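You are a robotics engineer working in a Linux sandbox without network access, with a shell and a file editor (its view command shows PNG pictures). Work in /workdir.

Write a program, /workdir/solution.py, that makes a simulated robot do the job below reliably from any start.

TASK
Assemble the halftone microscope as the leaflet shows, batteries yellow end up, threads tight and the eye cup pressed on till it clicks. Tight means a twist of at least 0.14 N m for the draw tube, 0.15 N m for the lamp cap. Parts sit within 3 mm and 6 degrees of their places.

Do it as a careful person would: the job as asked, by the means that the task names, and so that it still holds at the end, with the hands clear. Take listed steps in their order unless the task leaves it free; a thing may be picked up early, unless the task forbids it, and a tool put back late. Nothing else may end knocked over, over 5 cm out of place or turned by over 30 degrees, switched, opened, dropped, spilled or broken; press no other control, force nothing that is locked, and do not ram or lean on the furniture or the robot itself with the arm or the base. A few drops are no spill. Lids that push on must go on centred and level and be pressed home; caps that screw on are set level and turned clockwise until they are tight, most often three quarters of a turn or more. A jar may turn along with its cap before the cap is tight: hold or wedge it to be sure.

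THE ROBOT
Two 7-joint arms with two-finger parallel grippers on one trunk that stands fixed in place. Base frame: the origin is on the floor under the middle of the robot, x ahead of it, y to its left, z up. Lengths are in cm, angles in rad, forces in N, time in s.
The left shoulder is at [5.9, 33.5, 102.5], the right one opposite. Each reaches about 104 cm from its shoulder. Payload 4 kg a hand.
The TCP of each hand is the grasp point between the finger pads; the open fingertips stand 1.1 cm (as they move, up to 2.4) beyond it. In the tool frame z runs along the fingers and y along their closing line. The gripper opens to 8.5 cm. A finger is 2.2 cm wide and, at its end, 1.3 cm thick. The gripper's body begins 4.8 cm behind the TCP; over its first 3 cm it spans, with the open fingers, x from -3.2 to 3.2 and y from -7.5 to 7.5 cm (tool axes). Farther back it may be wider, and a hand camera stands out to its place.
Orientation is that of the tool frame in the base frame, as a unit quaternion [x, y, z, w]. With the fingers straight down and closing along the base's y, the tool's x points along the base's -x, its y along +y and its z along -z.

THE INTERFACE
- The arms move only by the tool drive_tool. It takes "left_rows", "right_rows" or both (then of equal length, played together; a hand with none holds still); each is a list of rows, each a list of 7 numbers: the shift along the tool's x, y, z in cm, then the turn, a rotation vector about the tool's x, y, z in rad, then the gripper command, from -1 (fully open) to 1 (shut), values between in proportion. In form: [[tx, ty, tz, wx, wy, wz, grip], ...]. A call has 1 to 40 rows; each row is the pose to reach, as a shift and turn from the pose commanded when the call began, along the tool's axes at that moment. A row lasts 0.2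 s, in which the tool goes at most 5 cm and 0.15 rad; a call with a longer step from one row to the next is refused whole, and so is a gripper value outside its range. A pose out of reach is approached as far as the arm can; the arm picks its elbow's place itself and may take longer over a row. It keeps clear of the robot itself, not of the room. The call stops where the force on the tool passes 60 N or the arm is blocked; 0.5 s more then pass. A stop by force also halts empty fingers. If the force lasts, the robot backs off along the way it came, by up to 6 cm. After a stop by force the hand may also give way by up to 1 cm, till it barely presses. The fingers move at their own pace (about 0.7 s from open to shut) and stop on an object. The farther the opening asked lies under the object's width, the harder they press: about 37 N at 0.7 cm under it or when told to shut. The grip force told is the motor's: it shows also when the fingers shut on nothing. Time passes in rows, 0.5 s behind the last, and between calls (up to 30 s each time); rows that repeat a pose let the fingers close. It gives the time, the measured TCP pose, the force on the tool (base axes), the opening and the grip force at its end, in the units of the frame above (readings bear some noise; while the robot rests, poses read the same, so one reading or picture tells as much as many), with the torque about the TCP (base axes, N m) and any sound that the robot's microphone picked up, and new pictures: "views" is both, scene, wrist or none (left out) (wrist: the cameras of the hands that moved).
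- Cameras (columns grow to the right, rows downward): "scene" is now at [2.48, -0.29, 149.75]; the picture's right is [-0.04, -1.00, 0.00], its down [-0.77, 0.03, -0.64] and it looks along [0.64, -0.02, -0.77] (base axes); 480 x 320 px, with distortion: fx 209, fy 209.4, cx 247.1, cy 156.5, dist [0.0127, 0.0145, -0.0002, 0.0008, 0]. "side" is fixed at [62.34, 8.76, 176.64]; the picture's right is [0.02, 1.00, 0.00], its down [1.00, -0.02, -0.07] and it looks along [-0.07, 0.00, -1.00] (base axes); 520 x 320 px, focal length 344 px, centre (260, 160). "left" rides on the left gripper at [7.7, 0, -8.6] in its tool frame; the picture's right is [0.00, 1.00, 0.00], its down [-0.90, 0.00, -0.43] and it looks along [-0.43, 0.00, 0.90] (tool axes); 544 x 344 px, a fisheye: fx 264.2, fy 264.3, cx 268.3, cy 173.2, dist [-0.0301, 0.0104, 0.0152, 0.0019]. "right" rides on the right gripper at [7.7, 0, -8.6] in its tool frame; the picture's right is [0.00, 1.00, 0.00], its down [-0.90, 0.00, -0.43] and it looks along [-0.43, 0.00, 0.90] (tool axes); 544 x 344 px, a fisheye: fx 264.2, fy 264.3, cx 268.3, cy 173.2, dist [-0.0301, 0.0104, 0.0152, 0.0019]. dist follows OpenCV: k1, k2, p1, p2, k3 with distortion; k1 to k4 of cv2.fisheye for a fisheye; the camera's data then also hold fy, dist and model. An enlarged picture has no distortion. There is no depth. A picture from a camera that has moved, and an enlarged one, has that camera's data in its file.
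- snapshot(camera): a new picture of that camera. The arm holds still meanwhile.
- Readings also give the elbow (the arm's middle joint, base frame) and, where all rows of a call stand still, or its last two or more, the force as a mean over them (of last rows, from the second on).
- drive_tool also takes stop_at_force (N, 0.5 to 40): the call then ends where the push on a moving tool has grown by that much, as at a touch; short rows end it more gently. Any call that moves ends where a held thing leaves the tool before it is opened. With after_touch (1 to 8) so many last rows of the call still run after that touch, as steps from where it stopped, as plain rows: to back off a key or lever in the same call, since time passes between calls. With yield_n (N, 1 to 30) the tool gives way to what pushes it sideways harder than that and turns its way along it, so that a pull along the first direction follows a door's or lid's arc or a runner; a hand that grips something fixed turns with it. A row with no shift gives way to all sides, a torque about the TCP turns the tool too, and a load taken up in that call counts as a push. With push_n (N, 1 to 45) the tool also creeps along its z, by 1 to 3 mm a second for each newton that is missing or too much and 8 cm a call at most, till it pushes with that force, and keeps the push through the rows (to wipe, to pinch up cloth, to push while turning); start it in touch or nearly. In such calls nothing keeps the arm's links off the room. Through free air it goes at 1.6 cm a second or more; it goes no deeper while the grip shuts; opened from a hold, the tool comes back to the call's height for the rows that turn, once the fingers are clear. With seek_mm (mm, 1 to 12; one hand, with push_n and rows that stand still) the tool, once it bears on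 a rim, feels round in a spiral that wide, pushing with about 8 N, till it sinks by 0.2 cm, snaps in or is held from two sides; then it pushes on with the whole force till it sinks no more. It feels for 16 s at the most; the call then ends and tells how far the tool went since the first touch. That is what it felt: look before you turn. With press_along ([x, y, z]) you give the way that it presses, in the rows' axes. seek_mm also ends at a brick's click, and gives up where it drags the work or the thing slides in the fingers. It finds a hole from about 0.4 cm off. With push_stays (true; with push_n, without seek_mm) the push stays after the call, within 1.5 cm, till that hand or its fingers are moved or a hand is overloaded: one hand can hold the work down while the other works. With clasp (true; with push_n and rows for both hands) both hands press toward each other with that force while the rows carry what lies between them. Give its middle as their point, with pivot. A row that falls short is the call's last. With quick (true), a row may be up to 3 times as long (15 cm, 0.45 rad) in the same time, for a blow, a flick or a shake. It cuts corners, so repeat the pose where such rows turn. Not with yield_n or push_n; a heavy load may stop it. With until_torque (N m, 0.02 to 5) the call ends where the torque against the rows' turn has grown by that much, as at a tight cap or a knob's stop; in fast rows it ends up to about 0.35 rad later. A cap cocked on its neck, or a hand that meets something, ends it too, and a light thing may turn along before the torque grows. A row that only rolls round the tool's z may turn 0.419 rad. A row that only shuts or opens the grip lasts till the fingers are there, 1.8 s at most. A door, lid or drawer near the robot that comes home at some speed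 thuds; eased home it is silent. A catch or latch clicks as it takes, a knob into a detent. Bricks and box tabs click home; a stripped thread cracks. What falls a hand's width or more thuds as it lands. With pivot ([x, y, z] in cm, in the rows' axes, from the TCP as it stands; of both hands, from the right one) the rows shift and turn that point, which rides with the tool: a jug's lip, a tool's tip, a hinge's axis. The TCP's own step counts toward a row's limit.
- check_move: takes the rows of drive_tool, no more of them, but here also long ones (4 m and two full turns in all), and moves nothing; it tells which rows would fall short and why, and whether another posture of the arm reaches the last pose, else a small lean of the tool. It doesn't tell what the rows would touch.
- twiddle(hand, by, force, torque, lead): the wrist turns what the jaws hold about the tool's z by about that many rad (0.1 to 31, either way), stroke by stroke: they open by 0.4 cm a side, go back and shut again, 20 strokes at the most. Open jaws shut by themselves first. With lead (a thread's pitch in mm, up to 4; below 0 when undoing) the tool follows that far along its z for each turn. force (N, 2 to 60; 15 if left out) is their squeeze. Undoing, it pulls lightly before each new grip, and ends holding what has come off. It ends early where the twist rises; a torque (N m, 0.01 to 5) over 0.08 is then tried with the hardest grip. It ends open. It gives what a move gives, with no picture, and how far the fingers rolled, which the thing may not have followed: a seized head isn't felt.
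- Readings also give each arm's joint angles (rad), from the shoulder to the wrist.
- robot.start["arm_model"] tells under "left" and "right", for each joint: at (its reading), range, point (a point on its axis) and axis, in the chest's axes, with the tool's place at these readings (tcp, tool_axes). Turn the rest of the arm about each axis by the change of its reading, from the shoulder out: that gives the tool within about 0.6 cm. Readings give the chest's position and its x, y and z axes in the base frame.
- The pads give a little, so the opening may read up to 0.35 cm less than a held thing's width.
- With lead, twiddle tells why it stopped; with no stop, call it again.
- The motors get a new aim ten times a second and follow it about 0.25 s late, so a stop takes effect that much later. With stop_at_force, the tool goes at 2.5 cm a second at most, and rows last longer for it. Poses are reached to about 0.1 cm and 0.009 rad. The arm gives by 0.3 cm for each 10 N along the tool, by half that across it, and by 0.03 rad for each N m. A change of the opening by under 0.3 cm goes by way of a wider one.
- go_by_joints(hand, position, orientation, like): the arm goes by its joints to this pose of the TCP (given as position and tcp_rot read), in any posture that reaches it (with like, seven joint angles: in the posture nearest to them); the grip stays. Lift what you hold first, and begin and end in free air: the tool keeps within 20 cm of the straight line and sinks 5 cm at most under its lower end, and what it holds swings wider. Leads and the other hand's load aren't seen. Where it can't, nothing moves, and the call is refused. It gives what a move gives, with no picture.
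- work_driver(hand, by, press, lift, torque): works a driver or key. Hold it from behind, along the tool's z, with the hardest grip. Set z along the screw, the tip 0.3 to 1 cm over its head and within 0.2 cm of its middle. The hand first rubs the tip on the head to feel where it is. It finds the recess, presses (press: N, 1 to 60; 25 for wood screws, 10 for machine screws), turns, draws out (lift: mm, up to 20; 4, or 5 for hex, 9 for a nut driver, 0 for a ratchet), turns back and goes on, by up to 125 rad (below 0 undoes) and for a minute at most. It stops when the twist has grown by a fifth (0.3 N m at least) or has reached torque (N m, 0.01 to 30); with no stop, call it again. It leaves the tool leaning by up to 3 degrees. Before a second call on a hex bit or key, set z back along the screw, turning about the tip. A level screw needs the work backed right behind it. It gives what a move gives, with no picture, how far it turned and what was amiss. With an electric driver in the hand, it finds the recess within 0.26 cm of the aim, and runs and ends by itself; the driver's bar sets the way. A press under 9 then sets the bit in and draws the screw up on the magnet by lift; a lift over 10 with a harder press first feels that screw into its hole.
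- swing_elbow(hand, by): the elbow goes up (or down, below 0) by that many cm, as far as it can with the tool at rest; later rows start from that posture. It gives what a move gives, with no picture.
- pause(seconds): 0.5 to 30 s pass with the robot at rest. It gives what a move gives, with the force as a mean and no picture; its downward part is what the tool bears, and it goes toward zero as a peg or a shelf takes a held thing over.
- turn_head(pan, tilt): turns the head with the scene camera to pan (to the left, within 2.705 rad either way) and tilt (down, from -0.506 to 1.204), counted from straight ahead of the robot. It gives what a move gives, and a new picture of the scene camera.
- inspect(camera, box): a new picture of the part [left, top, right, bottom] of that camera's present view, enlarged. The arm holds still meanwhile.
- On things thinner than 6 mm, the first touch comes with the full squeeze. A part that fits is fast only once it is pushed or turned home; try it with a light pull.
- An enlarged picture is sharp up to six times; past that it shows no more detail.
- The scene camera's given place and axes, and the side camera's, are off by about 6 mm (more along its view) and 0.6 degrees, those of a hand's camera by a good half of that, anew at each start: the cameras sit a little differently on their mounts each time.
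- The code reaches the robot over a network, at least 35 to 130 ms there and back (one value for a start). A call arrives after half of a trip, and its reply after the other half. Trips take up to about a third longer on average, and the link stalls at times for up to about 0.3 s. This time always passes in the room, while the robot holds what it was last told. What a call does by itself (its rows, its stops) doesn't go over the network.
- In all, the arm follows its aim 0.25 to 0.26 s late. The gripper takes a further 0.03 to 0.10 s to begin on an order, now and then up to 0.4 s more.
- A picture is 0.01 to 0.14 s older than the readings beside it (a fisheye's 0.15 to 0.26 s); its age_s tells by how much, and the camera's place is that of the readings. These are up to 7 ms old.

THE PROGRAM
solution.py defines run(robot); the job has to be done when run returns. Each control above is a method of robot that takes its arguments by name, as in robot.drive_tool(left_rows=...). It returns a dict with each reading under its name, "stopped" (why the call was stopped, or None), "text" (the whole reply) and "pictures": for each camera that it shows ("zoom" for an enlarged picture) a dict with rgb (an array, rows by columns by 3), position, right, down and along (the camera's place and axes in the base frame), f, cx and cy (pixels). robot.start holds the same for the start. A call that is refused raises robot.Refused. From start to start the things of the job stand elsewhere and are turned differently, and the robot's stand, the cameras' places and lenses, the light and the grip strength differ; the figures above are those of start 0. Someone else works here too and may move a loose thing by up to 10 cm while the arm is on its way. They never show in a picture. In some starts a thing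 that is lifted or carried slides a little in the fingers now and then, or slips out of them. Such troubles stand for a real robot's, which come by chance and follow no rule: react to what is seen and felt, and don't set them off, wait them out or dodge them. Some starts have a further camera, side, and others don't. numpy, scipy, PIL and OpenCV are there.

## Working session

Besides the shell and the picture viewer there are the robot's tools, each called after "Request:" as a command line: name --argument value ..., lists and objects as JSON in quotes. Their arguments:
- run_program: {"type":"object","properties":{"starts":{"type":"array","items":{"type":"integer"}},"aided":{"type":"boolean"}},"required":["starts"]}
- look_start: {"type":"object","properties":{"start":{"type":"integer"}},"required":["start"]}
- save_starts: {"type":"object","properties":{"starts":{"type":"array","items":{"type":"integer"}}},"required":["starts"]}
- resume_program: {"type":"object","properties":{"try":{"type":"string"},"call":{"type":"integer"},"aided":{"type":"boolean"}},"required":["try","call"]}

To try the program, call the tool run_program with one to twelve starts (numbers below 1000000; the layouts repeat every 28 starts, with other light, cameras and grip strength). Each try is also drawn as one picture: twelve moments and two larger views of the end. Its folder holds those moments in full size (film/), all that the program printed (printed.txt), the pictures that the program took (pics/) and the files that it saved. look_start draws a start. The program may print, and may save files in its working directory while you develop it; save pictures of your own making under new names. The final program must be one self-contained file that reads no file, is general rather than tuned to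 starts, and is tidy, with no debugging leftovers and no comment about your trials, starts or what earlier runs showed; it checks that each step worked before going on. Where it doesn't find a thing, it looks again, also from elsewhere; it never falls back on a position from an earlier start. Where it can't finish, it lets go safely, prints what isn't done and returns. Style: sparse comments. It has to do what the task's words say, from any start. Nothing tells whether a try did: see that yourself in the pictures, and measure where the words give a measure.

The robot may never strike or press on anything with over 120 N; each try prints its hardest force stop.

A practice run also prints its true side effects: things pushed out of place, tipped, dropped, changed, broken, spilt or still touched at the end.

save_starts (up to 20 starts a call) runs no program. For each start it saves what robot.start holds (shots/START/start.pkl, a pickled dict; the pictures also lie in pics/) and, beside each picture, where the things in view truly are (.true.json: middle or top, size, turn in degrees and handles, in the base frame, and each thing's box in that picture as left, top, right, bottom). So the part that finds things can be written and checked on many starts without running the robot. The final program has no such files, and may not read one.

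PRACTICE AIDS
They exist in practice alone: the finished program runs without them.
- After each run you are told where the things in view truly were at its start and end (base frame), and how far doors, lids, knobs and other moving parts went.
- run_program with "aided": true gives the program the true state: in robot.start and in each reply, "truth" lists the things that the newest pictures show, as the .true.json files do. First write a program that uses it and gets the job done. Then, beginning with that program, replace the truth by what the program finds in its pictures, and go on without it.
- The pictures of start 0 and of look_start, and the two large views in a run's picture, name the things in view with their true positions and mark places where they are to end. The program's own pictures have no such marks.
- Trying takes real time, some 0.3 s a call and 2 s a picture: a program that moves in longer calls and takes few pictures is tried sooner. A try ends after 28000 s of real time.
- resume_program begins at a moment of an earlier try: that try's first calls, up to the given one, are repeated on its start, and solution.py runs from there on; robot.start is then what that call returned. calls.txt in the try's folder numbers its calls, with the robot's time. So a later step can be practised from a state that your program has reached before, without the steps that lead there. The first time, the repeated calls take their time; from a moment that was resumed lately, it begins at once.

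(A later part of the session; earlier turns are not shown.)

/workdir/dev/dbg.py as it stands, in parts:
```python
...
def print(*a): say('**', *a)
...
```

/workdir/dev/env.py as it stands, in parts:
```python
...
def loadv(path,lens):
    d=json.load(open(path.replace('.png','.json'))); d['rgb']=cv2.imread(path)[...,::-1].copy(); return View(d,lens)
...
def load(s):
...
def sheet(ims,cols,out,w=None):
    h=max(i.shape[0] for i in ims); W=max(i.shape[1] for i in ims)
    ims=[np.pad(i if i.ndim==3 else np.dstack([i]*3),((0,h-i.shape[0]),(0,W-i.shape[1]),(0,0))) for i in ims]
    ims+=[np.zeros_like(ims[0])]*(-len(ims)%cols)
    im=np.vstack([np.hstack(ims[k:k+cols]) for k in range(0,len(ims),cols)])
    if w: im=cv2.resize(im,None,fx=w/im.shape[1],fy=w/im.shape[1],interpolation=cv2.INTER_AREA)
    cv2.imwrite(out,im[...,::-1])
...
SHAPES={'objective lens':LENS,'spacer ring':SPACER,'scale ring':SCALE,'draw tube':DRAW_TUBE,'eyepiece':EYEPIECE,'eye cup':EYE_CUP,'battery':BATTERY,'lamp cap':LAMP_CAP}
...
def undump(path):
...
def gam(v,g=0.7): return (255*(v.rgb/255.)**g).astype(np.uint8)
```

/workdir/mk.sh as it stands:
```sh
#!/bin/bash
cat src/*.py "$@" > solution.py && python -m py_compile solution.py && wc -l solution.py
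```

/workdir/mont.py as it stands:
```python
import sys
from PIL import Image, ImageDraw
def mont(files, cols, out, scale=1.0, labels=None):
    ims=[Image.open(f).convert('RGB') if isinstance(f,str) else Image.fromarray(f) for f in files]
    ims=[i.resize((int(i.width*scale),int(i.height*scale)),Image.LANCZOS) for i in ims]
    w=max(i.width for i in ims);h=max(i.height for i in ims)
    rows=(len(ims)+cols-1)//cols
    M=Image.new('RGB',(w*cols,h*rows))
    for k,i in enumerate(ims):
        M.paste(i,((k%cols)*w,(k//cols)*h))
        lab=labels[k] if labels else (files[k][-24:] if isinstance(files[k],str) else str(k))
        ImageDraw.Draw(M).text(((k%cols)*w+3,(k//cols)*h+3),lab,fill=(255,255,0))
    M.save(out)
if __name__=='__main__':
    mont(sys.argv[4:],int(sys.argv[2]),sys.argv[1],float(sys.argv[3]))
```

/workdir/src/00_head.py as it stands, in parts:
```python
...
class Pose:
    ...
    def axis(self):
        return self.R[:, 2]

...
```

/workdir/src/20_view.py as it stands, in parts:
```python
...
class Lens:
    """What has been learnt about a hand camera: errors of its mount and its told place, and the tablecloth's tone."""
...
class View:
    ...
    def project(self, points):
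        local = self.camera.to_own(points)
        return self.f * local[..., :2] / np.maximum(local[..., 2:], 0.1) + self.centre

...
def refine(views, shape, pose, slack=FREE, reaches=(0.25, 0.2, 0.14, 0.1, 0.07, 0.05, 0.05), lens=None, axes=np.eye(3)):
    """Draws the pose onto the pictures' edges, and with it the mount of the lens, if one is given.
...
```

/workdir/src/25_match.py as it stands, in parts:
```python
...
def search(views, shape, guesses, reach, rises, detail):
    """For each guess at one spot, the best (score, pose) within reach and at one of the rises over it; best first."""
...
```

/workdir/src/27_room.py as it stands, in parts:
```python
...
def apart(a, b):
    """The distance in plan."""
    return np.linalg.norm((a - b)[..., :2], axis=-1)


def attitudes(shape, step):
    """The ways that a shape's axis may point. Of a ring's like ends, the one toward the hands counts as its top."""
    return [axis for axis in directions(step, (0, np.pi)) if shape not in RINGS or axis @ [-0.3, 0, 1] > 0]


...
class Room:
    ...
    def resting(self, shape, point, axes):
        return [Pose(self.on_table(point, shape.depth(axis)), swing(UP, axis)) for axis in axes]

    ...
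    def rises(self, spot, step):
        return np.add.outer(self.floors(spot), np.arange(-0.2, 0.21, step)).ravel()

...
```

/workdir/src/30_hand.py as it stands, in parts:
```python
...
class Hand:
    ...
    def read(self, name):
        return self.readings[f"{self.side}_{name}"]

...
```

View /workdir/v/h4.png

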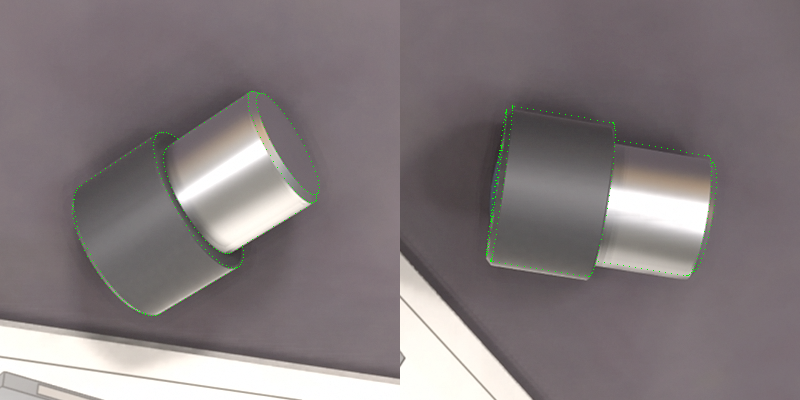

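```bash
cd /workdir; cat > dev/h5.py <<'E'
exec(open('/workdir/dev/env.py').read())
_p=polish
for path in sorted(glob.glob('runs/02*/views.pkl')):
    raw=pickle.load(open(path,'rb'))
    if not any(e['tag']=='identify' for e in raw): continue
    for e in undump(path):
        if e['tag']!='identify': continue
        spot=e['spot']; V=e['views']
        near=[(n,t) for n,ts in e['truth'].items() for t in ts if n in SHAPES and np.linalg.norm(np.array(t['centre'])[:2]-spot[:2])<2.5]
        r=Room(); r.floors=lambda spot,within=2.5: np.array([0.0,0.9,1.0])
        out=[]
        for n in ([n for n,_ in near] if near and 'black' not in SHAPES[near[0][0]].paints else ['draw tube','eyepiece','lamp cap']):
            sh=SHAPES[n]; hits=search(V,sh,r.resting(sh,spot,attitudes(sh,0.25)),2.0,r.rises(spot,0.1),48)[:6]
            res=[]
            for s,po in hits:
                p2,met=refine(V,sh,po); m=search(V,sh,[p2],0,[0.0],70)[0][0]; res.append((m**(2/3)*met**(1/3),(m*met)**.5))
            out.append('%s %.2f/%.2f@%d'%(n,*np.max(res,axis=0),np.argmax(np.array(res)[:,0])))
        print(path.split('/')[1],e['t'],len(V),[(n,t['tilt']) for n,t in near],' | '.join(out),flush=True)
E
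time OMP_NUM_THREADS=1 timeout 560 python dev/h5.py
```

```text
021_start8  825 2 [] draw tube 0.16/0.16@1 | eyepiece 0.16/0.16@0 | lamp cap 0.24/0.24@0
021_start8  838 2 [('lamp cap', 0)] draw tube 0.22/0.21@3 | eyepiece 0.39/0.40@0 | lamp cap 0.67/0.67@3
021_start8  966 2 [] draw tube 0.07/0.07@4 | eyepiece 0.10/0.12@1 | lamp cap 0.09/0.10@0
022_start17  564 2 [] draw tube 0.09/0.11@2 | eyepiece 0.07/0.08@0 | lamp cap 0.08/0.10@0
024_start14  473 2 [] draw tube 0.06/0.06@0 | eyepiece 0.06/0.06@0 | lamp cap 0.03/0.03@5
024_start4  293 2 [] draw tube 0.02/0.02@0 | eyepiece 0.03/0.03@4 | lamp cap 0.03/0.02@1
024_start5  501 2 [] draw tube 0.05/0.06@2 | eyepiece 0.05/0.06@2 | lamp cap 0.03/0.02@0
024_start9  242 2 [] draw tube 0.10/0.11@0 | eyepiece 0.17/0.19@1 | lamp cap 0.14/0.16@0
025_start11  401 2 [] draw tube 0.03/0.03@1 | eyepiece 0.01/0.01@2 | lamp cap 0.01/0.01@2
025_start16  944 2 [] draw tube 0.09/0.11@2 | eyepiece 0.10/0.12@4 | lamp cap 0.10/0.12@1
026_start1 1135 2 [] draw tube 0.22/0.21@0 | eyepiece 0.29/0.28@1 | lamp cap 0.21/0.21@5
026_start1 2329 2 [] draw tube 0.19/0.20@4 | eyepiece 0.27/0.26@0 | lamp cap 0.18/0.19@0
026_start16  972 2 [] draw tube 0.10/0.09@0 | eyepiece 0.13/0.14@2 | lamp cap 0.14/0.16@1
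026_start19 2359 2 [('battery', 0), ('battery', 0)] battery 0.13/0.14@1 | battery 0.13/0.14@1
026_start7  306 2 [('objective lens', 52)] objective lens 0.20/0.22@0
027_start3  386 2 [] draw tube 0.10/0.11@5 | eyepiece 0.16/0.19@0 | lamp cap 0.13/0.16@2
027_start5 1065 2 [] draw tube 0.18/0.20@5 | eyepiece 0.19/0.21@0 | lamp cap 0.28/0.31@4
027_start5 1078 2 [] draw tube 0.27/0.27@0 | eyepiece 0.22/0.22@2 | lamp cap 0.26/0.26@1
027_start5 1089 2 [] draw tube 0.23/0.23@0 | eyepiece 0.21/0.21@2 | lamp cap 0.33/0.32@0
027_start5 1236 2 [] draw tube 0.12/0.12@0 | eyepiece 0.16/0.18@4 | lamp cap 0.21/0.22@4
027_start5 1245 2 [] draw tube 0.11/0.12@0 | eyepiece 0.17/0.19@1 | lamp cap 0.23/0.24@4
027_start5 1258 2 [('lamp cap', 0)] draw tube 0.15/0.14@1 | eyepiece 0.23/0.23@3 | lamp cap 0.55/0.56@5
027_start5 1427 2 [] draw tube 0.15/0.15@0 | eyepiece 0.14/0.15@0 | lamp cap 0.15/0.17@3
027_start5 1600 2 [('lamp cap', 0)] draw tube 0.15/0.14@1 | eyepiece 0.24/0.23@1 | lamp cap 0.55/0.56@4
027_start5 1612 2 [] draw tube 0.24/0.23@3 | eyepiece 0.21/0.22@4 | lamp cap 0.32/0.31@1
027_start5 1783 2 [] draw tube 0.14/0.13@0 | eyepiece 0.18/0.19@0 | lamp cap 0.20/0.20@1
027_start5 1797 2 [] draw tube 0.10/0.10@2 | eyepiece 0.12/0.13@0 | lamp cap 0.15/0.16@5
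027_start5 1811 2 [('lamp cap', 0)] draw tube 0.15/0.14@1 | eyepiece 0.25/0.24@1 | lamp cap 0.53/0.54@5
027_start5 1988 2 [] draw tube 0.11/0.11@2 | eyepiece 0.12/0.13@0 | lamp cap 0.17/0.18@3
027_start7  215 2 [] draw tube 0.01/0.01@4 | eyepiece 0.01/0.01@0 | lamp cap 0.02/0.01@1
027_start8  930 2 [] draw tube 0.18/0.18@2 | eyepiece 0.15/0.16@1 | lamp cap 0.22/0.22@0
027_start8  944 2 [('lamp cap', 0)] draw tube 0.22/0.21@2 | eyepiece 0.39/0.40@0 | lamp cap 0.66/0.67@0
027_start8 1219 2 [] draw tube 0.16/0.16@3 | eyepiece 0.22/0.22@2 | lamp cap 0.24/0.26@2
027_start9  783 2 [] draw tube 0.18/0.18@2 | eyepiece 0.13/0.13@0 | lamp cap 0.20/0.20@0
027_start9  799 2 [] draw tube 0.24/0.23@2 | eyepiece 0.38/0.36@0 | lamp cap 0.28/0.28@5
027_start9  819 2 [('eyepiece', 0)] draw tube 0.18/0.17@3 | eyepiece 0.60/0.62@4 | lamp cap 0.32/0.31@5
027_start9 1268 2 [('objective lens', 0), ('spacer ring', 0), ('scale ring', 0), ('draw tube', 0)] objective lens 0.11/0.14@1 | spacer ring 0.13/0.15@3 | scale ring 0.11/0.15@2 | draw tube 0.19/0.18@5
027_start9 1547 2 [] draw tube 0.14/0.16@2 | eyepiece 0.16/0.19@1 | lamp cap 0.20/0.21@1
027_start9 1564 2 [('lamp cap', 0)] draw tube 0.16/0.15@0 | eyepiece 0.35/0.35@1 | lamp cap 0.62/0.62@2
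027_start9 1875 2 [] draw tube 0.10/0.10@1 | eyepiece 0.13/0.13@3 | lamp cap 0.15/0.16@3
027_start9 1889 2 [] draw tube 0.12/0.12@0 | eyepiece 0.13/0.13@4 | lamp cap 0.21/0.23@5
027_start9 1908 2 [('lamp cap', 0)] draw tube 0.16/0.15@0 | eyepiece 0.34/0.34@5 | lamp cap 0.62/0.63@3
027_start9 1923 2 [] draw tube 0.12/0.13@0 | eyepiece 0.18/0.20@1 | lamp cap 0.15/0.16@2
027_start9 2069 2 [] draw tube 0.11/0.11@1 | eyepiece 0.18/0.19@2 | lamp cap 0.19/0.21@5
027_start9 2083 2 [] draw tube 0.20/0.19@0 | eyepiece 0.32/0.30@3 | lamp cap 0.21/0.23@4
027_start9 2101 2 [('lamp cap', 0)] draw tube 0.16/0.15@0 | eyepiece 0.35/0.34@3 | lamp cap 0.62/0.63@3
027_start9 2119 2 [] draw tube 0.13/0.14@0 | eyepiece 0.15/0.17@1 | lamp cap 0.14/0.15@1
027_start9 2555 2 [] draw tube 0.12/0.12@0 | eyepiece 0.12/0.13@0 | lamp cap 0.15/0.15@3
028_start1  836 2 [] draw tube 0.19/0.19@3 | eyepiece 0.25/0.25@0 | lamp cap 0.18/0.18@2
028_start1 1263 2 [('battery', 0)] battery 0.15/0.17@1
028_start10 1009 2 [] draw tube 0.08/0.09@4 | eyepiece 0.09/0.10@1 | lamp cap 0.05/0.05@4
028_start13  409 2 [] draw tube 0.07/0.08@3 | eyepiece 0.10/0.10@1 | lamp cap 0.11/0.12@0
028_start13 2014 2 [] draw tube 0.20/0.20@0 | eyepiece 0.26/0.27@0 | lamp cap 0.23/0.24@0
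028_start8  665 2 [] draw tube 0.20/0.20@0 | eyepiece 0.18/0.20@0 | lamp cap 0.23/0.23@1
028_start8  680 2 [('lamp cap', 0)] draw tube 0.23/0.22@2 | eyepiece 0.39/0.40@0 | lamp cap 0.67/0.68@5
028_start8  983 2 [] draw tube 0.18/0.18@0 | eyepiece 0.20/0.20@0 | lamp cap 0.18/0.18@0
real	8m3.344s
user	7m49.744s
sys	0m2.771s
```

```bash
cd /workdir; ./mk.sh; cp solution.py solution_030.py.bak
```

```text
1658 solution.py
```

Request:
run_program --starts '[55,104,113,145,177,209]'

```text
start 55: the program ran to its end; ended at 1404 s after 737 calls; force stops 0; side effects: none; picture: runs/030_start55/film.png
truly, at the start (base frame, cm): microscope stand middle [60.7, -28.4, 79.8], turned 140.0 degrees; objective lens middle [58.1, -6.8, 74.7], turned -176.0 degrees; spacer ring middle [66.6, -6.4, 74.7], turned 165.0 degrees; scale ring middle [49.6, 9.4, 75.6], turned -178.0 degrees; eyepiece middle [74.7, 24.5, 76.0], turned 162.0 degrees; lamp battery middle [48.1, -1.7, 76.5], turned -81.0 degrees; lamp battery middle [60.7, 28.7, 77.4], turned -132.0 degrees; draw tube middle [52.9, 31.3, 76.4], turned -163.0 degrees; eye cup middle [48.2, -11.8, 75.0], turned -125.0 degrees; lamp cap middle [52.5, -2.2, 75.5], turned -20.0 degrees; microscope parts board middle [59.0, 14.0, 75.5], turned -90.0 degrees
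truly, at the end (base frame, cm): microscope stand middle [60.7, -28.3, 79.8], turned 140.0 degrees; objective lens middle [62.9, -30.2, 78.3], turned 162.0 degrees; spacer ring middle [62.9, -30.1, 79.7], turned 154.0 degrees; scale ring middle [62.9, -30.1, 81.1], turned 142.0 degrees; eyepiece middle [62.9, -30.2, 85.6], turned 105.0 degrees; lamp battery middle [57.5, -25.7, 78.3], turned -128.0 degrees; lamp battery middle [57.5, -25.7, 83.3], turned 180.0 degrees; draw tube middle [62.9, -30.1, 83.2], turned -44.0 degrees; eye cup middle [62.9, -30.2, 87.9], turned -147.0 degrees; lamp cap middle [57.5, -25.7, 85.8], turned 166.0 degrees
truly, parts that move: plate cleaner flip lid turns from 0 (shut) to 140 (open) degrees: 125 at the start, 125 to 125 on the way, 125 at the end
spacer ring: the fingers missed the spacer ring
spacer ring: the spacer ring is not where it was

start 104: the program ran to its end; ended at 1338 s after 719 calls; force stops 0; side effects: none; picture: runs/030_start104/film.png
truly, at the start (base frame, cm): microscope stand middle [59.4, -34.6, 79.8], turned -168.0 degrees; objective lens middle [50.7, 5.2, 75.6], turned -132.0 degrees; spacer ring middle [58.3, -8.9, 74.7], turned -64.0 degrees; scale ring middle [58.1, 5.2, 75.6], turned -103.0 degrees; eyepiece middle [61.6, 27.9, 76.0], turned 154.0 degrees; lamp battery middle [58.1, 23.5, 77.4], turned 54.0 degrees; lamp battery middle [48.0, -15.0, 76.5], turned 104.0 degrees; draw tube middle [57.8, -1.7, 77.3], turned 130.0 degrees; eye cup middle [47.2, -4.4, 75.5], turned -43.0 degrees; lamp cap middle [69.3, -21.5, 75.0], turned -160.0 degrees; microscope parts board middle [59.0, 9.0, 75.5], turned -90.0 degrees
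truly, at the end (base frame, cm): microscope stand middle [59.4, -34.6, 79.8], turned -168.0 degrees; objective lens middle [62.2, -34.0, 78.3], turned -143.0 degrees; spacer ring middle [62.1, -34.0, 79.7], turned 0.0 degrees; scale ring middle [62.1, -34.0, 81.1], turned -90.0 degrees; eyepiece middle [62.2, -34.0, 85.6], turned 92.0 degrees; lamp battery middle [55.3, -35.4, 83.3], turned -9.0 degrees; lamp battery middle [55.3, -35.4, 78.3], turned 69.0 degrees; draw tube middle [62.2, -34.0, 83.2], turned -84.0 degrees; eye cup middle [62.2, -34.0, 87.9], turned -87.0 degrees; lamp cap middle [55.3, -35.5, 85.8], turned -42.0 degrees
truly, parts that move: plate cleaner flip lid turns from 0 (shut) to 140 (open) degrees: 125 at the start, 125 to 125 on the way, 125 at the end
scale ring: the fingers missed the scale ring
scale ring: the scale ring is not where it was

start 113: the program ran to its end; ended at 1968 s after 978 calls; force stops 0; side effects: none; picture: runs/030_start113/film.png
truly, at the start (base frame, cm): microscope stand middle [58.0, -15.2, 79.8], turned 92.0 degrees; objective lens middle [73.2, 9.8, 75.2], turned 168.0 degrees; spacer ring middle [53.4, 14.0, 75.6], turned 31.0 degrees; scale ring middle [78.1, 22.9, 74.7], turned -58.0 degrees; eyepiece middle [80.0, 16.6, 76.0], turned -9.0 degrees; lamp battery middle [63.0, 19.5, 77.4], turned -18.0 degrees; lamp battery middle [70.0, -8.9, 76.5], turned -137.0 degrees; draw tube middle [54.6, 6.0, 77.3], turned 26.0 degrees; eye cup middle [66.0, 37.2, 75.0], turned -52.0 degrees; lamp cap middle [76.8, 6.0, 75.0], turned -142.0 degrees; microscope parts board middle [62.2, 18.3, 75.5], turned -92.0 degrees
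truly, at the end (base frame, cm): microscope stand middle [58.0, -15.2, 79.8], turned 92.0 degrees; objective lens middle [58.2, -18.0, 78.3], turned -83.0 degrees; spacer ring middle [58.1, -17.9, 79.7], turned -29.0 degrees; scale ring middle [58.2, -18.0, 81.1], turned -33.0 degrees; eyepiece middle [58.2, -18.0, 85.6], turned -125.0 degrees; lamp battery middle [57.8, -11.0, 78.3], turned -2.0 degrees; lamp battery middle [57.9, -11.0, 83.3], turned -135.0 degrees; draw tube middle [58.2, -18.0, 83.2], turned -176.0 degrees; eye cup middle [58.2, -18.0, 87.9], turned 176.0 degrees; lamp cap middle [57.9, -11.0, 85.8], turned -14.0 degrees
objective lens: the left hand was stopped: stopped in row 5 (left hand): the held thing left the tool; the commanded pose is now the measured one
scale ring: the scale ring has left the fingers
scale ring: the fingers missed the scale ring

start 145: the program ran to its end; ended at 2003 s after 977 calls; force stops 0; side effects: none; picture: runs/030_start145/film.png
truly, at the start (base frame, cm): microscope stand middle [62.1, -42.2, 79.8], turned 158.0 degrees; objective lens middle [56.8, 22.6, 74.7], turned -90.0 degrees; spacer ring middle [66.4, -28.1, 74.7], turned -84.0 degrees; scale ring middle [77.0, -23.9, 74.7], turned 161.0 degrees; eyepiece middle [77.6, -3.6, 76.0], turned 60.0 degrees; lamp battery middle [53.3, 14.8, 76.5], turned -122.0 degrees; lamp battery middle [62.3, -13.6, 77.4], turned 166.0 degrees; draw tube middle [76.6, 8.7, 76.4], turned -88.0 degrees; eye cup middle [69.0, 14.8, 75.6], turned -168.0 degrees; lamp cap middle [56.3, -24.9, 75.0], turned 88.0 degrees; microscope parts board middle [64.0, -1.0, 75.5], turned -90.0 degrees
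truly, at the end (base frame, cm): microscope stand middle [62.0, -42.2, 79.8], turned 158.0 degrees; objective lens middle [64.6, -43.2, 78.3], turned -154.0 degrees; spacer ring middle [64.6, -43.2, 79.7], turned -102.0 degrees; scale ring middle [64.6, -43.2, 81.1], turned 140.0 degrees; eyepiece middle [64.6, -43.2, 85.6], turned -37.0 degrees; lamp battery middle [58.2, -40.7, 83.3], turned -177.0 degrees; lamp battery middle [58.1, -40.7, 78.3], turned 131.0 degrees; draw tube middle [64.6, -43.2, 83.2], turned 50.0 degrees; eye cup middle [64.6, -43.2, 87.9], turned 61.0 degrees; lamp cap middle [58.1, -40.6, 85.8], turned -171.0 degrees
truly, parts that move: plate cleaner flip lid turns from 0 (shut) to 140 (open) degrees: 125 at the start, 125 to 125 on the way, 125 at the end
objective lens: the left hand was stopped: stopped in row 1 (left hand): the held thing left the tool; the commanded pose is now the measured one
draw tube: the right hand was stopped: stopped in row 5 (right hand): the held thing left the tool; the commanded pose is now the measured one
eyepiece: the right hand was stopped: stopped in row 1 (right hand): the held thing left the tool; the commanded pose is now the measured one

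start 177: the program ran to its end; ended at 1211 s after 645 calls; force stops 0; side effects: none; picture: runs/030_start177/film.png
truly, at the start (base frame, cm): microscope stand middle [64.4, -39.0, 79.8], turned 40.0 degrees; objective lens middle [78.7, 12.0, 74.7], turned 70.0 degrees; spacer ring middle [63.6, -26.5, 74.7], turned 56.0 degrees; scale ring middle [52.8, -8.8, 75.2], turned -165.0 degrees; eyepiece middle [54.8, 22.2, 76.0], turned -112.0 degrees; lamp battery middle [60.4, 9.6, 77.4], turned -175.0 degrees; lamp battery middle [73.6, -13.8, 76.5], turned -31.0 degrees; draw tube middle [56.3, -24.7, 76.4], turned 22.0 degrees; eye cup middle [56.8, 1.9, 75.9], turned 161.0 degrees; lamp cap middle [54.5, 17.2, 75.9], turned -166.0 degrees; microscope parts board middle [64.0, 4.0, 75.5], turned -90.0 degrees
truly, at the end (base frame, cm): microscope stand middle [64.4, -39.0, 79.8], turned 40.0 degrees; objective lens middle [62.3, -40.9, 78.3], turned -24.0 degrees; spacer ring middle [62.3, -40.8, 79.7], turned -1.0 degrees; scale ring middle [62.3, -40.9, 81.1], turned 94.0 degrees; eyepiece middle [62.3, -40.8, 85.6], turned 166.0 degrees; lamp battery middle [67.6, -36.4, 83.3], turned 144.0 degrees; lamp battery middle [67.6, -36.4, 78.3], turned -57.0 degrees; draw tube middle [62.3, -40.8, 83.2], turned -176.0 degrees; eye cup middle [62.3, -40.8, 87.9], turned 103.0 degrees; lamp cap middle [67.6, -36.3, 85.8], turned -130.0 degrees

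start 209: the program ran to its end; ended at 1323 s after 689 calls; force stops 0; side effects: none; picture: runs/030_start209/film.png
truly, at the start (base frame, cm): microscope stand middle [60.8, -28.1, 79.8], turned 104.0 degrees; objective lens middle [57.8, 2.7, 75.6], turned -78.0 degrees; spacer ring middle [62.8, -16.2, 74.7], turned -7.0 degrees; scale ring middle [63.3, -5.9, 75.6], turned -128.0 degrees; eyepiece middle [52.1, 27.5, 75.4], turned 8.0 degrees; lamp battery middle [65.1, 24.2, 76.5], turned 76.0 degrees; lamp battery middle [63.2, 3.5, 77.4], turned -115.0 degrees; draw tube middle [72.8, -23.9, 76.4], turned 14.0 degrees; eye cup middle [78.3, 0.4, 75.0], turned 105.0 degrees; lamp cap middle [75.7, 21.7, 75.0], turned 93.0 degrees; microscope parts board middle [62.8, 8.3, 75.5], turned -91.0 degrees
truly, at the end (base frame, cm): microscope stand middle [60.8, -28.1, 79.8], turned 104.0 degrees; objective lens middle [61.5, -30.8, 78.3], turned -113.0 degrees; spacer ring middle [61.4, -30.8, 79.7], turned 39.0 degrees; scale ring middle [61.4, -30.8, 81.1], turned -8.0 degrees; eyepiece middle [61.5, -30.8, 85.6], turned -98.0 degrees; lamp battery middle [59.8, -24.0, 83.3], turned -22.0 degrees; lamp battery middle [59.8, -24.0, 78.3], turned -131.0 degrees; draw tube middle [61.5, -30.8, 83.2], turned -171.0 degrees; eye cup middle [61.5, -30.8, 87.9], turned 145.0 degrees; lamp cap middle [59.8, -24.0, 85.8], turned 31.0 degrees
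truly, parts that move: plate cleaner flip lid turns from 0 (shut) to 140 (open) degrees: 125 at the start, 125 to 125 on the way, 125 at the end
```

View /workdir/runs/030_start113/film.png

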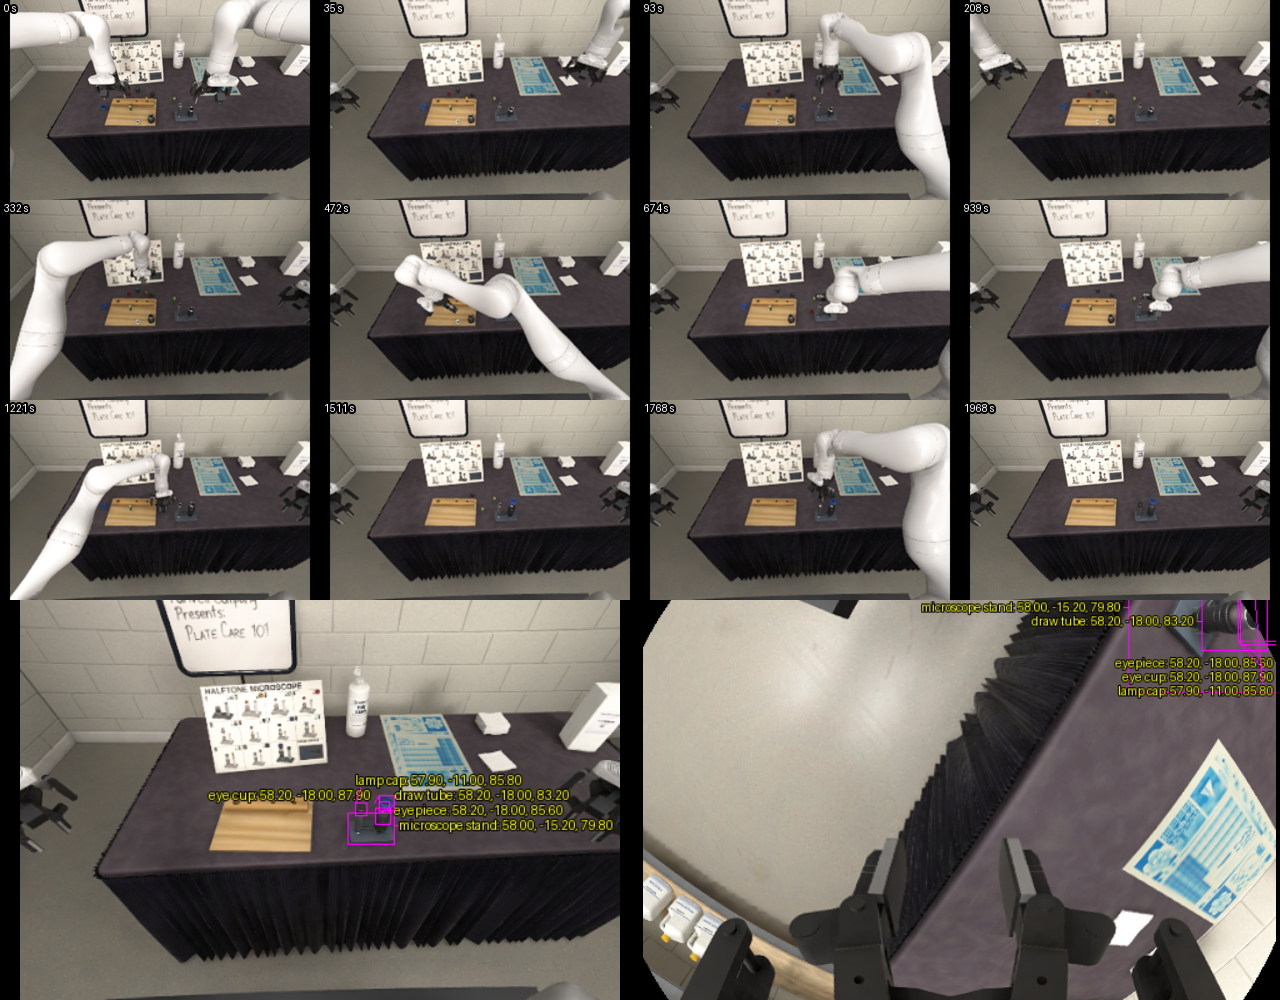

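```bash
cd /workdir; ls runs/030_start113/film | head -30; head -c 1500 runs/030_start113/calls.txt; echo; grep -c . runs/030_start113/calls.txt; grep -i -E "heard|click|snap|crack|thud" runs/030_start113/calls.txt | cut -c1-250 | head -20
```

```text
00_0s.png
01_35s.png
02_93s.png
03_208s.png
04_332s.png
05_472s.png
06_674s.png
07_939s.png
08_1221s.png
09_1511s.png
10_1768s.png
11_1968s.png
1 2.5 s go_by_joints
2 5.0 s go_by_joints
3 5.9 s drive_tool
4 8.0 s drive_tool
5 8.9 s drive_tool
6 9.0 s inspect
7 10.8 s drive_tool
8 11.6 s drive_tool
9 11.8 s inspect
10 13.4 s drive_tool
11 14.3 s drive_tool
12 14.4 s inspect
13 16.1 s drive_tool
14 17.0 s drive_tool
15 17.1 s inspect
16 18.6 s drive_tool
17 19.5 s drive_tool
18 19.6 s inspect
19 21.3 s drive_tool
20 22.1 s drive_tool
21 22.3 s inspect
22 24.0 s drive_tool
23 24.9 s drive_tool
24 25.0 s inspect
25 26.7 s drive_tool
26 27.6 s drive_tool
27 27.7 s inspect
28 28.6 s drive_tool
29 31.6 s drive_tool
30 34.5 s drive_tool
31 36.1 s drive_tool
32 36.2 s inspect
33 37.9 s drive_tool
34 38.7 s drive_tool
35 38.9 s inspect
36 40.5 s drive_tool
37 41.4 s drive_tool
38 41.6 s inspect
39 43.4 s drive_tool
40 44.3 s drive_tool
41 44.4 s inspect
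42 46.2 s drive_tool
43 47.0 s drive_tool
44 47.2 s inspect
45 48.9 s drive_tool
46 49.7 s drive_tool
47 49.8 s inspect
48 51.5 s drive_tool
49 52.4 s drive_tool
50 52.5 s inspect
51 54.2 s drive_tool
52 55.1 s drive_tool
53 55.2 s inspect
54 79.2 s drive_tool
55 80.1 s drive_tool
56 80.2 s inspect
57 82.3 s drive_tool
58 83.1 s drive_tool
59 83.3 s inspect
60 85.4 s drive_tool
61 86.2 s drive_tool
62 86.3 s inspect
63 88.8 s drive_tool
64 89.7 s drive_tool
65 89.8 s inspect
66 93.2 s drive_tool
67 94.0 s drive_tool
68 94.2 s inspect
69 97.9 s drive_tool
70 98.7 s drive_tool
71 98.9 s inspect
72 134.3 s drive_tool
73 135.9 s drive_tool
74 139.6 s drive_tool
75 140.5 s drive_too
978
```

Request:
run_program --starts '[241,273,310,342,374,406]'

```text
start 241: the program ran to its end; ended at 1439 s after 772 calls; force stops 0; side effects: none; picture: runs/031_start241/film.png
truly, at the start (base frame, cm): microscope stand middle [58.0, -29.6, 79.8], turned 103.0 degrees; objective lens middle [68.2, -24.6, 74.7], turned 139.0 degrees; spacer ring middle [73.1, -13.1, 74.7], turned 99.0 degrees; scale ring middle [63.3, -6.5, 75.6], turned -160.0 degrees; eyepiece middle [65.6, 19.6, 76.9], turned -49.0 degrees; lamp battery middle [69.3, 13.0, 77.4], turned 144.0 degrees; lamp battery middle [72.8, -30.3, 76.5], turned 134.0 degrees; draw tube middle [60.4, 1.3, 77.3], turned 73.0 degrees; eye cup middle [66.8, 1.5, 75.9], turned -79.0 degrees; lamp cap middle [61.7, 11.1, 75.9], turned -134.0 degrees; microscope parts board middle [69.8, 4.7, 75.5], turned -92.0 degrees
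truly, at the end (base frame, cm): microscope stand middle [58.0, -29.6, 79.8], turned 103.0 degrees; objective lens middle [58.6, -32.3, 78.3], turned 148.0 degrees; spacer ring middle [58.6, -32.3, 79.7], turned 156.0 degrees; scale ring middle [58.7, -32.3, 81.1], turned -167.0 degrees; eyepiece middle [58.6, -32.3, 85.6], turned -95.0 degrees; lamp battery middle [57.1, -25.5, 78.3], turned 108.0 degrees; lamp battery middle [57.1, -25.5, 83.3], turned 138.0 degrees; draw tube middle [58.6, -32.3, 83.2], turned -143.0 degrees; eye cup middle [58.6, -32.3, 87.9], turned 115.0 degrees; lamp cap middle [57.1, -25.5, 85.8], turned -34.0 degrees
truly, parts that move: plate cleaner flip lid turns from 0 (shut) to 140 (open) degrees: 125 at the start, 125 to 125 on the way, 125 at the end
eye cup: the right hand was stopped: stopped in row 12 (right hand): the held thing left the tool; the commanded pose is now the measured one

start 273: the program ran to its end; ended at 1383 s after 695 calls; force stops 0; side effects: none; picture: runs/031_start273/film.png
truly, at the start (base frame, cm): microscope stand middle [51.0, -24.4, 79.8], turned 95.0 degrees; objective lens middle [70.2, -5.0, 75.2], turned 162.0 degrees; spacer ring middle [59.9, 31.2, 74.7], turned 55.0 degrees; scale ring middle [51.6, 3.6, 75.6], turned 108.0 degrees; eyepiece middle [50.7, 18.2, 76.9], turned 160.0 degrees; lamp battery middle [71.4, 26.8, 76.5], turned -63.0 degrees; lamp battery middle [69.2, 16.5, 77.4], turned 151.0 degrees; draw tube middle [71.6, 2.2, 76.8], turned -124.0 degrees; eye cup middle [56.4, 25.1, 75.5], turned 126.0 degrees; lamp cap middle [57.1, -12.2, 75.0], turned -104.0 degrees; microscope parts board middle [59.0, 9.0, 75.5], turned -90.0 degrees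; leaflet middle [87.2, -2.1, 87.3], turned -86.0 degrees
truly, at the end (base frame, cm): microscope stand middle [51.1, -24.3, 79.8], turned 95.0 degrees; objective lens middle [51.4, -27.1, 78.3], turned -119.0 degrees; spacer ring middle [51.3, -27.1, 79.7], turned 5.0 degrees; scale ring middle [51.3, -27.1, 81.1], turned 77.0 degrees; eyepiece middle [51.4, -27.1, 85.6], turned 119.0 degrees; lamp battery middle [50.7, -20.1, 78.3], turned -83.0 degrees; lamp battery middle [50.7, -20.1, 83.3], turned 119.0 degrees; draw tube middle [51.3, -27.1, 83.2], turned 24.0 degrees; eye cup middle [51.4, -27.1, 87.9], turned 19.0 degrees; lamp cap middle [50.7, -20.1, 85.8], turned -9.0 degrees
truly, parts that move: plate cleaner flip lid turns from 0 (shut) to 140 (open) degrees: 125 at the start, 125 to 125 on the way, 125 at the end

start 310: the program ran to its end; ended at 1585 s after 852 calls; force stops 0; side effects: none; picture: runs/031_start310/film.png
truly, at the start (base frame, cm): microscope stand middle [57.7, -14.3, 79.8], turned 79.0 degrees; objective lens middle [68.0, -8.8, 74.7], turned 170.0 degrees; spacer ring middle [61.4, -3.5, 74.7], turned 123.0 degrees; scale ring middle [48.1, 30.4, 75.6], turned -58.0 degrees; eyepiece middle [55.4, 20.9, 76.9], turned 34.0 degrees; lamp battery middle [74.0, 24.9, 76.5], turned 105.0 degrees; lamp battery middle [52.1, 1.8, 77.4], turned -24.0 degrees; draw tube middle [69.5, 7.8, 76.8], turned 74.0 degrees; eye cup middle [67.6, -18.8, 75.0], turned -29.0 degrees; lamp cap middle [58.8, -26.0, 75.0], turned -44.0 degrees; microscope parts board middle [57.4, 15.0, 75.5], turned -93.0 degrees
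truly, at the end (base frame, cm): microscope stand middle [57.7, -14.3, 79.8], turned 79.0 degrees; objective lens middle [57.1, -17.0, 78.3], turned 140.0 degrees; spacer ring middle [57.2, -17.0, 79.7], turned 161.0 degrees; scale ring middle [57.2, -17.0, 81.1], turned -90.0 degrees; eyepiece middle [57.2, -17.0, 85.6], turned 3.0 degrees; lamp battery middle [58.5, -10.2, 83.3], turned 68.0 degrees; lamp battery middle [58.4, -10.2, 78.3], turned -46.0 degrees; draw tube middle [57.1, -17.0, 83.2], turned -130.0 degrees; eye cup middle [57.2, -17.0, 87.9], turned 81.0 degrees; lamp cap middle [58.4, -10.2, 85.8], turned -77.0 degrees
truly, parts that move: plate cleaner flip lid turns from 0 (shut) to 140 (open) degrees: 125 at the start, 125 to 125 on the way, 125 at the end
objective lens: the right hand was stopped: stopped in row 1 (right hand): the held thing left the tool; the commanded pose is now the measured one
scale ring: the scale ring has left the fingers

start 342: the program ran to its end; ended at 1302 s after 705 calls; force stops 0; side effects: none; picture: runs/031_start342/film.png
truly, at the start (base frame, cm): microscope stand middle [63.0, -28.4, 79.8], turned -112.0 degrees; objective lens middle [49.9, 25.3, 74.7], turned -63.0 degrees; spacer ring middle [69.8, -10.8, 74.7], turned 13.0 degrees; scale ring middle [55.8, -4.2, 75.6], turned -63.0 degrees; eyepiece middle [74.4, 10.2, 76.0], turned 53.0 degrees; lamp battery middle [52.0, -14.1, 76.5], turned -105.0 degrees; lamp battery middle [71.9, 20.2, 76.5], turned 51.0 degrees; draw tube middle [59.1, 26.4, 76.4], turned -71.0 degrees; eye cup middle [63.1, -14.5, 75.0], turned 101.0 degrees; lamp cap middle [49.5, 16.6, 75.9], turned -80.0 degrees; microscope parts board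 middle [59.0, 9.0, 75.5], turned -90.0 degrees
truly, at the end (base frame, cm): microscope stand middle [63.1, -28.4, 79.8], turned -112.0 degrees; objective lens middle [64.1, -25.8, 78.3], turned 160.0 degrees; spacer ring middle [64.1, -25.8, 79.7], turned -20.0 degrees; scale ring middle [64.1, -25.8, 81.1], turned -117.0 degrees; eyepiece middle [64.1, -25.8, 85.6], turned 11.0 degrees; lamp battery middle [61.5, -32.2, 78.3], turned -117.0 degrees; lamp battery middle [61.5, -32.3, 83.3], turned -10.0 degrees; draw tube middle [64.1, -25.8, 83.2], turned 57.0 degrees; eye cup middle [64.1, -25.8, 87.9], turned 88.0 degrees; lamp cap middle [61.5, -32.3, 85.8], turned -21.0 degrees
truly, parts that move: plate cleaner flip lid turns from 0 (shut) to 140 (open) degrees: 125 at the start, 125 to 125 on the way, 125 at the end

start 374: the program ran to its end; ended at 1308 s after 694 calls; force stops 0; side effects: none; picture: runs/031_start374/film.png
truly, at the start (base frame, cm): microscope stand middle [68.5, -21.6, 79.8], turned 58.0 degrees; objective lens middle [65.7, -7.8, 74.7], turned -56.0 degrees; spacer ring middle [53.6, -8.2, 74.7], turned 63.0 degrees; scale ring middle [57.4, 5.1, 75.6], turned 21.0 degrees; eyepiece middle [72.3, 15.8, 76.0], turned -45.0 degrees; lamp battery middle [55.0, -13.8, 76.5], turned 135.0 degrees; lamp battery middle [77.3, -5.4, 76.5], turned 40.0 degrees; draw tube middle [80.0, 1.2, 76.4], turned -139.0 degrees; eye cup middle [70.0, 28.4, 75.5], turned -173.0 degrees; lamp cap middle [56.3, -0.7, 75.9], turned -166.0 degrees; microscope parts board middle [60.4, 12.5, 75.5], turned -87.0 degrees
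truly, at the end (base frame, cm): microscope stand middle [68.5, -21.6, 79.8], turned 58.0 degrees; objective lens middle [67.1, -23.9, 78.3], turned -114.0 degrees; spacer ring middle [67.1, -23.9, 79.7], turned 27.0 degrees; scale ring middle [67.1, -23.9, 81.1], turned 9.0 degrees; eyepiece middle [67.1, -23.9, 85.6], turned 133.0 degrees; lamp battery middle [70.7, -18.0, 78.3], turned 126.0 degrees; lamp battery middle [70.8, -18.0, 83.3], turned 161.0 degrees; draw tube middle [67.1, -23.9, 83.2], turned -49.0 degrees; eye cup middle [67.1, -23.9, 87.9], turned 113.0 degrees; lamp cap middle [70.7, -18.0, 85.8], turned -99.0 degrees
truly, parts that move: plate cleaner flip lid turns from 0 (shut) to 140 (open) degrees: 125 at the start, 125 to 125 on the way, 125 at the end

start 406: the program ran to its end; ended at 2031 s after 1066 calls; force stops 0; side effects: none; picture: runs/031_start406/film.png
truly, at the start (base frame, cm): microscope stand middle [66.9, -28.8, 79.8], turned 13.0 degrees; objective lens middle [75.4, -4.8, 74.7], turned 177.0 degrees; spacer ring middle [54.8, -22.8, 74.7], turned 93.0 degrees; scale ring middle [56.8, 20.5, 75.6], turned 162.0 degrees; eyepiece middle [74.2, 9.9, 75.4], turned -87.0 degrees; lamp battery middle [66.3, -7.0, 76.5], turned 112.0 degrees; lamp battery middle [59.9, 27.5, 76.5], turned -13.0 degrees; draw tube middle [65.0, -14.0, 76.4], turned 71.0 degrees; eye cup middle [51.3, 30.7, 75.0], turned -87.0 degrees; lamp cap middle [49.3, -24.4, 75.0], turned -113.0 degrees; microscope parts board middle [59.0, 9.0, 75.5], turned -90.0 degrees
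truly, at the end (base frame, cm): microscope stand middle [67.0, -28.7, 79.8], turned 14.0 degrees; objective lens middle [64.3, -29.3, 78.3], turned 84.0 degrees; spacer ring middle [64.2, -29.4, 79.7], turned 65.0 degrees; scale ring middle [64.3, -29.4, 81.1], turned 111.0 degrees; eyepiece middle [64.3, -29.4, 85.6], turned 21.0 degrees; lamp battery middle [71.0, -27.8, 78.3], turned 144.0 degrees; lamp battery middle [71.1, -27.7, 83.3], turned -82.0 degrees; draw tube middle [64.3, -29.4, 83.2], turned -122.0 degrees; eye cup middle [64.3, -29.4, 87.9], turned -145.0 degrees; lamp cap middle [71.1, -27.7, 85.8], turned 26.0 degrees
truly, parts that move: plate cleaner flip lid turns from 0 (shut) to 140 (open) degrees: 125 at the start, 125 to 125 on the way, 125 at the end
objective lens: the right hand was stopped: stopped in row 1 (right hand): the held thing left the tool; the commanded pose is now the measured one
objective lens: the fingers missed the objective lens
objective lens: the right hand was stopped: stopped in row 1 (right hand): the held thing left the tool; the commanded pose is now the measured one
objective lens: the right hand was stopped: stopped in row 1 (right hand): the held thing left the tool; the commanded pose is now the measured one
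```

```bash
cd /workdir; cat > dev/i1.py <<'E'
exec(open('/workdir/dev/env.py').read())
LAMP={'030_start55':(57.5,-25.7),'030_start104':(55.3,-35.4),'030_start113':(57.9,-11.0),'030_start145':(58.1,-40.7),'030_start177':(67.6,-36.4),'030_start209':(59.8,-24.0),
'031_start241':(57.1,-25.5),'031_start273':(50.7,-20.1),'031_start310':(58.4,-10.2),'031_start342':(61.5,-32.3),'031_start374':(70.7,-18.0),'031_start406':(71.1,-27.7)}
ims=[]
for run,xy in LAMP.items():
    files=sorted(glob.glob('runs/%s/pics/*_zoom.png'%run),key=lambda p:int(p.split('/')[-1].split('_')[0]))
    row=[]
    for k,f in list(enumerate(files))[-45:]:
        v=loadv(f,Lens()); t=v.tool
        if apart(t.p,np.r_[xy,0])<1.0 and t.p[2]>92.2 and t.axis[2]<-0.99 and v.f>900 and np.linalg.norm(v.project(t.p+1.5*t.axis)-v.centre)<120:
            row.append((k,cv2.resize(gam(v),(200,200),interpolation=cv2.INTER_AREA)))
    print(run,len(files),[k for k,_ in row])
    for k,im in (row+[(0,np.zeros((200,200,3),np.uint8))]*2)[:2]:
        im=im.copy(); cv2.putText(im,run.split('start')[1],(3,15),0,0.5,(0,255,0),1); ims.append(im)
sheet(ims,6,'v/i1.png')
E
OMP_NUM_THREADS=1 python dev/i1.py
python - <<'E'
import glob,json,numpy as np
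np.set_printoptions(precision=1,suppress=True)
fs=sorted(glob.glob('/workdir/runs/031_start406/pics/*_zoom.json'),key=lambda p:int(p.split('/')[-1].split('_')[0]))
for k,f in enumerate(fs[:135]):
    d=json.load(open(f))
    if d['f']>520: print(k,f.split('/')[-1],np.array(d['position']),np.array(d['along']),round(d['f']))
E
```

```text
030_start55 133 []
030_start104 127 []
030_start113 186 []
030_start145 191 []
030_start177 101 []
030_start209 111 []
031_start241 132 []
031_start273 117 []
031_start310 157 []
031_start342 109 []
031_start374 109 []
031_start406 213 []
16 065_zoom.json [ 51.5 -22.9  99.5] [ 0.8 -0.3 -0.5] 897
17 068_zoom.json [ 64.1 -26.4  98.7] [ 0.4 -0.3 -0.9] 596
18 072_zoom.json [ 57.2 -15.  107.4] [ 0.5 -0.6 -0.7] 1151
19 075_zoom.json [ 69.2 -18.2 101.7] [-0.1 -0.7 -0.7] 817
20 079_zoom.json [ 73.5 -28.1 105.7] [-0.5 -0.1 -0.9] 901
21 082_zoom.json [ 69.4 -38.1 100.1] [-0.1  0.7 -0.7] 733
22 087_zoom.json [62.4 -4.6 96.2] [ 0.7 -0.  -0.7] 1250
23 091_zoom.json [61.5  3.1 94. ] [ 0.7 -0.4 -0.6] 1244
24 096_zoom.json [65.8 -3.5 91.4] [ 0.6 -0.1 -0.8] 1289
41 165_zoom.json [ 51.5 -23.2  99. ] [ 0.8 -0.3 -0.5] 821
42 168_zoom.json [ 62.2 -21.4 111.1] [ 0.3 -0.4 -0.9] 1059
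43 171_zoom.json [ 69.3 -18.1 101.8] [-0.1 -0.7 -0.7] 756
44 175_zoom.json [ 61.1 -27.  100.2] [ 0.3 -0.3 -0.9] 988
45 178_zoom.json [ 67.5 -27.1 100.1] [-0.4 -0.2 -0.9] 978
46 182_zoom.json [61.5 -1.8 96.1] [ 0.7  0.  -0.7] 1244
47 185_zoom.json [60.2  5.8 94.1] [ 0.7 -0.4 -0.6] 1228
48 190_zoom.json [79.7 -0.5 93.7] [-0.3 -0.  -1. ] 1323
49 198_zoom.json [55.5 -4.  94. ] [ 0.1 -0.3 -1. ] 985
50 209_zoom.json [ 43.4 -10.1  96. ] [ 0.7  0.  -0.7] 1228
51 212_zoom.json [49.9  2.  95.8] [ 0.4 -0.6 -0.7] 1246
52 216_zoom.json [55.  -1.7 92.6] [ 0.1 -0.4 -0.9] 1300
69 280_zoom.json [ 51.3 -22.9  99.1] [ 0.8 -0.3 -0.5] 830
70 283_zoom.json [ 62.4 -21.8 111. ] [ 0.3 -0.4 -0.9] 1046
71 286_zoom.json [ 69.2 -18.1 101.8] [-0.1 -0.7 -0.7] 755
72 290_zoom.json [ 61.1 -27.  100.2] [ 0.3 -0.3 -0.9] 989
73 293_zoom.json [ 67.6 -27.2 100.1] [-0.4 -0.2 -0.9] 979
74 296_zoom.json [ 35.3 -15.2  96.1] [ 0.7  0.  -0.7] 1250
75 299_zoom.json [42.4 -3.5 96.1] [ 0.3 -0.6 -0.7] 1246
76 304_zoom.json [ 41.2 -12.4  92.5] [ 0.4 -0.2 -0.9] 1292
93 368_zoom.json [ 51.5 -23.2  99. ] [ 0.8 -0.3 -0.5] 821
94 372_zoom.json [ 62.3 -21.5 111. ] [ 0.3 -0.4 -0.9] 1059
95 375_zoom.json [ 69.3 -18.1 101.8] [-0.1 -0.7 -0.7] 753
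96 379_zoom.json [ 61.  -27.1 100.2] [ 0.3 -0.3 -0.9] 988
97 382_zoom.json [ 67.6 -27.  100. ] [-0.4 -0.2 -0.9] 978
98 385_zoom.json [ 38.6 -11.5  95.9] [ 0.7  0.  -0.7] 1228
99 388_zoom.json [44.9  0.5 96.2] [ 0.4 -0.6 -0.7] 1243
100 392_zoom.json [ 43.7 -10.2  92.5] [ 0.4 -0.  -0.9] 1307
117 456_zoom.json [ 51.5 -23.2  99.2] [ 0.8 -0.3 -0.5] 827
118 460_zoom.json [ 62.2 -21.4 111. ] [ 0.3 -0.4 -0.9] 1062
119 463_zoom.json [ 69.3 -18.2 101.7] [-0.1 -0.7 -0.7] 747
120 466_zoom.json [ 61.2 -26.9 100.1] [ 0.3 -0.3 -0.9] 987
121 470_zoom.json [ 67.6 -27.  100.1] [-0.4 -0.2 -0.9] 986
122 473_zoom.json [ 37.8 -11.2  96. ] [ 0.7  0.1 -0.7] 1241
123 476_zoom.json [44.1  1.  96. ] [ 0.4 -0.6 -0.7] 1251
124 480_zoom.json [47.4 -3.2 92.7] [ 0.2 -0.4 -0.9] 1306
125 487_zoom.json [ 57.4 -26.3  97.2] [ 0.4 -0.2 -0.9] 630
126 489_zoom.json [ 57.4 -26.3  97.2] [ 0.4 -0.2 -0.9] 959
127 508_zoom.json [ 61.  -27.  100.2] [ 0.3 -0.3 -0.9] 988
128 511_zoom.json [ 67.6 -27.  100. ] [-0.4 -0.2 -0.9] 975
129 514_zoom.json [ 42.  -20.2  96.3] [ 0.7 -0.1 -0.7] 1246
130 517_zoom.json [ 51.1 -10.3  96.1] [ 0.2 -0.7 -0.7] 1232
131 521_zoom.json [ 47.5 -20.4  92.6] [ 0.4 -0.1 -0.9] 1292
132 529_zoom.json [ 58.6 -24.4  97.3] [ 0.3 -0.3 -0.9] 623
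133 531_zoom.json [ 58.6 -24.4  97.3] [ 0.3 -0.3 -0.9] 974
134 549_zoom.json [ 61.  -27.1 100.1] [ 0.3 -0.3 -0.9] 981
```

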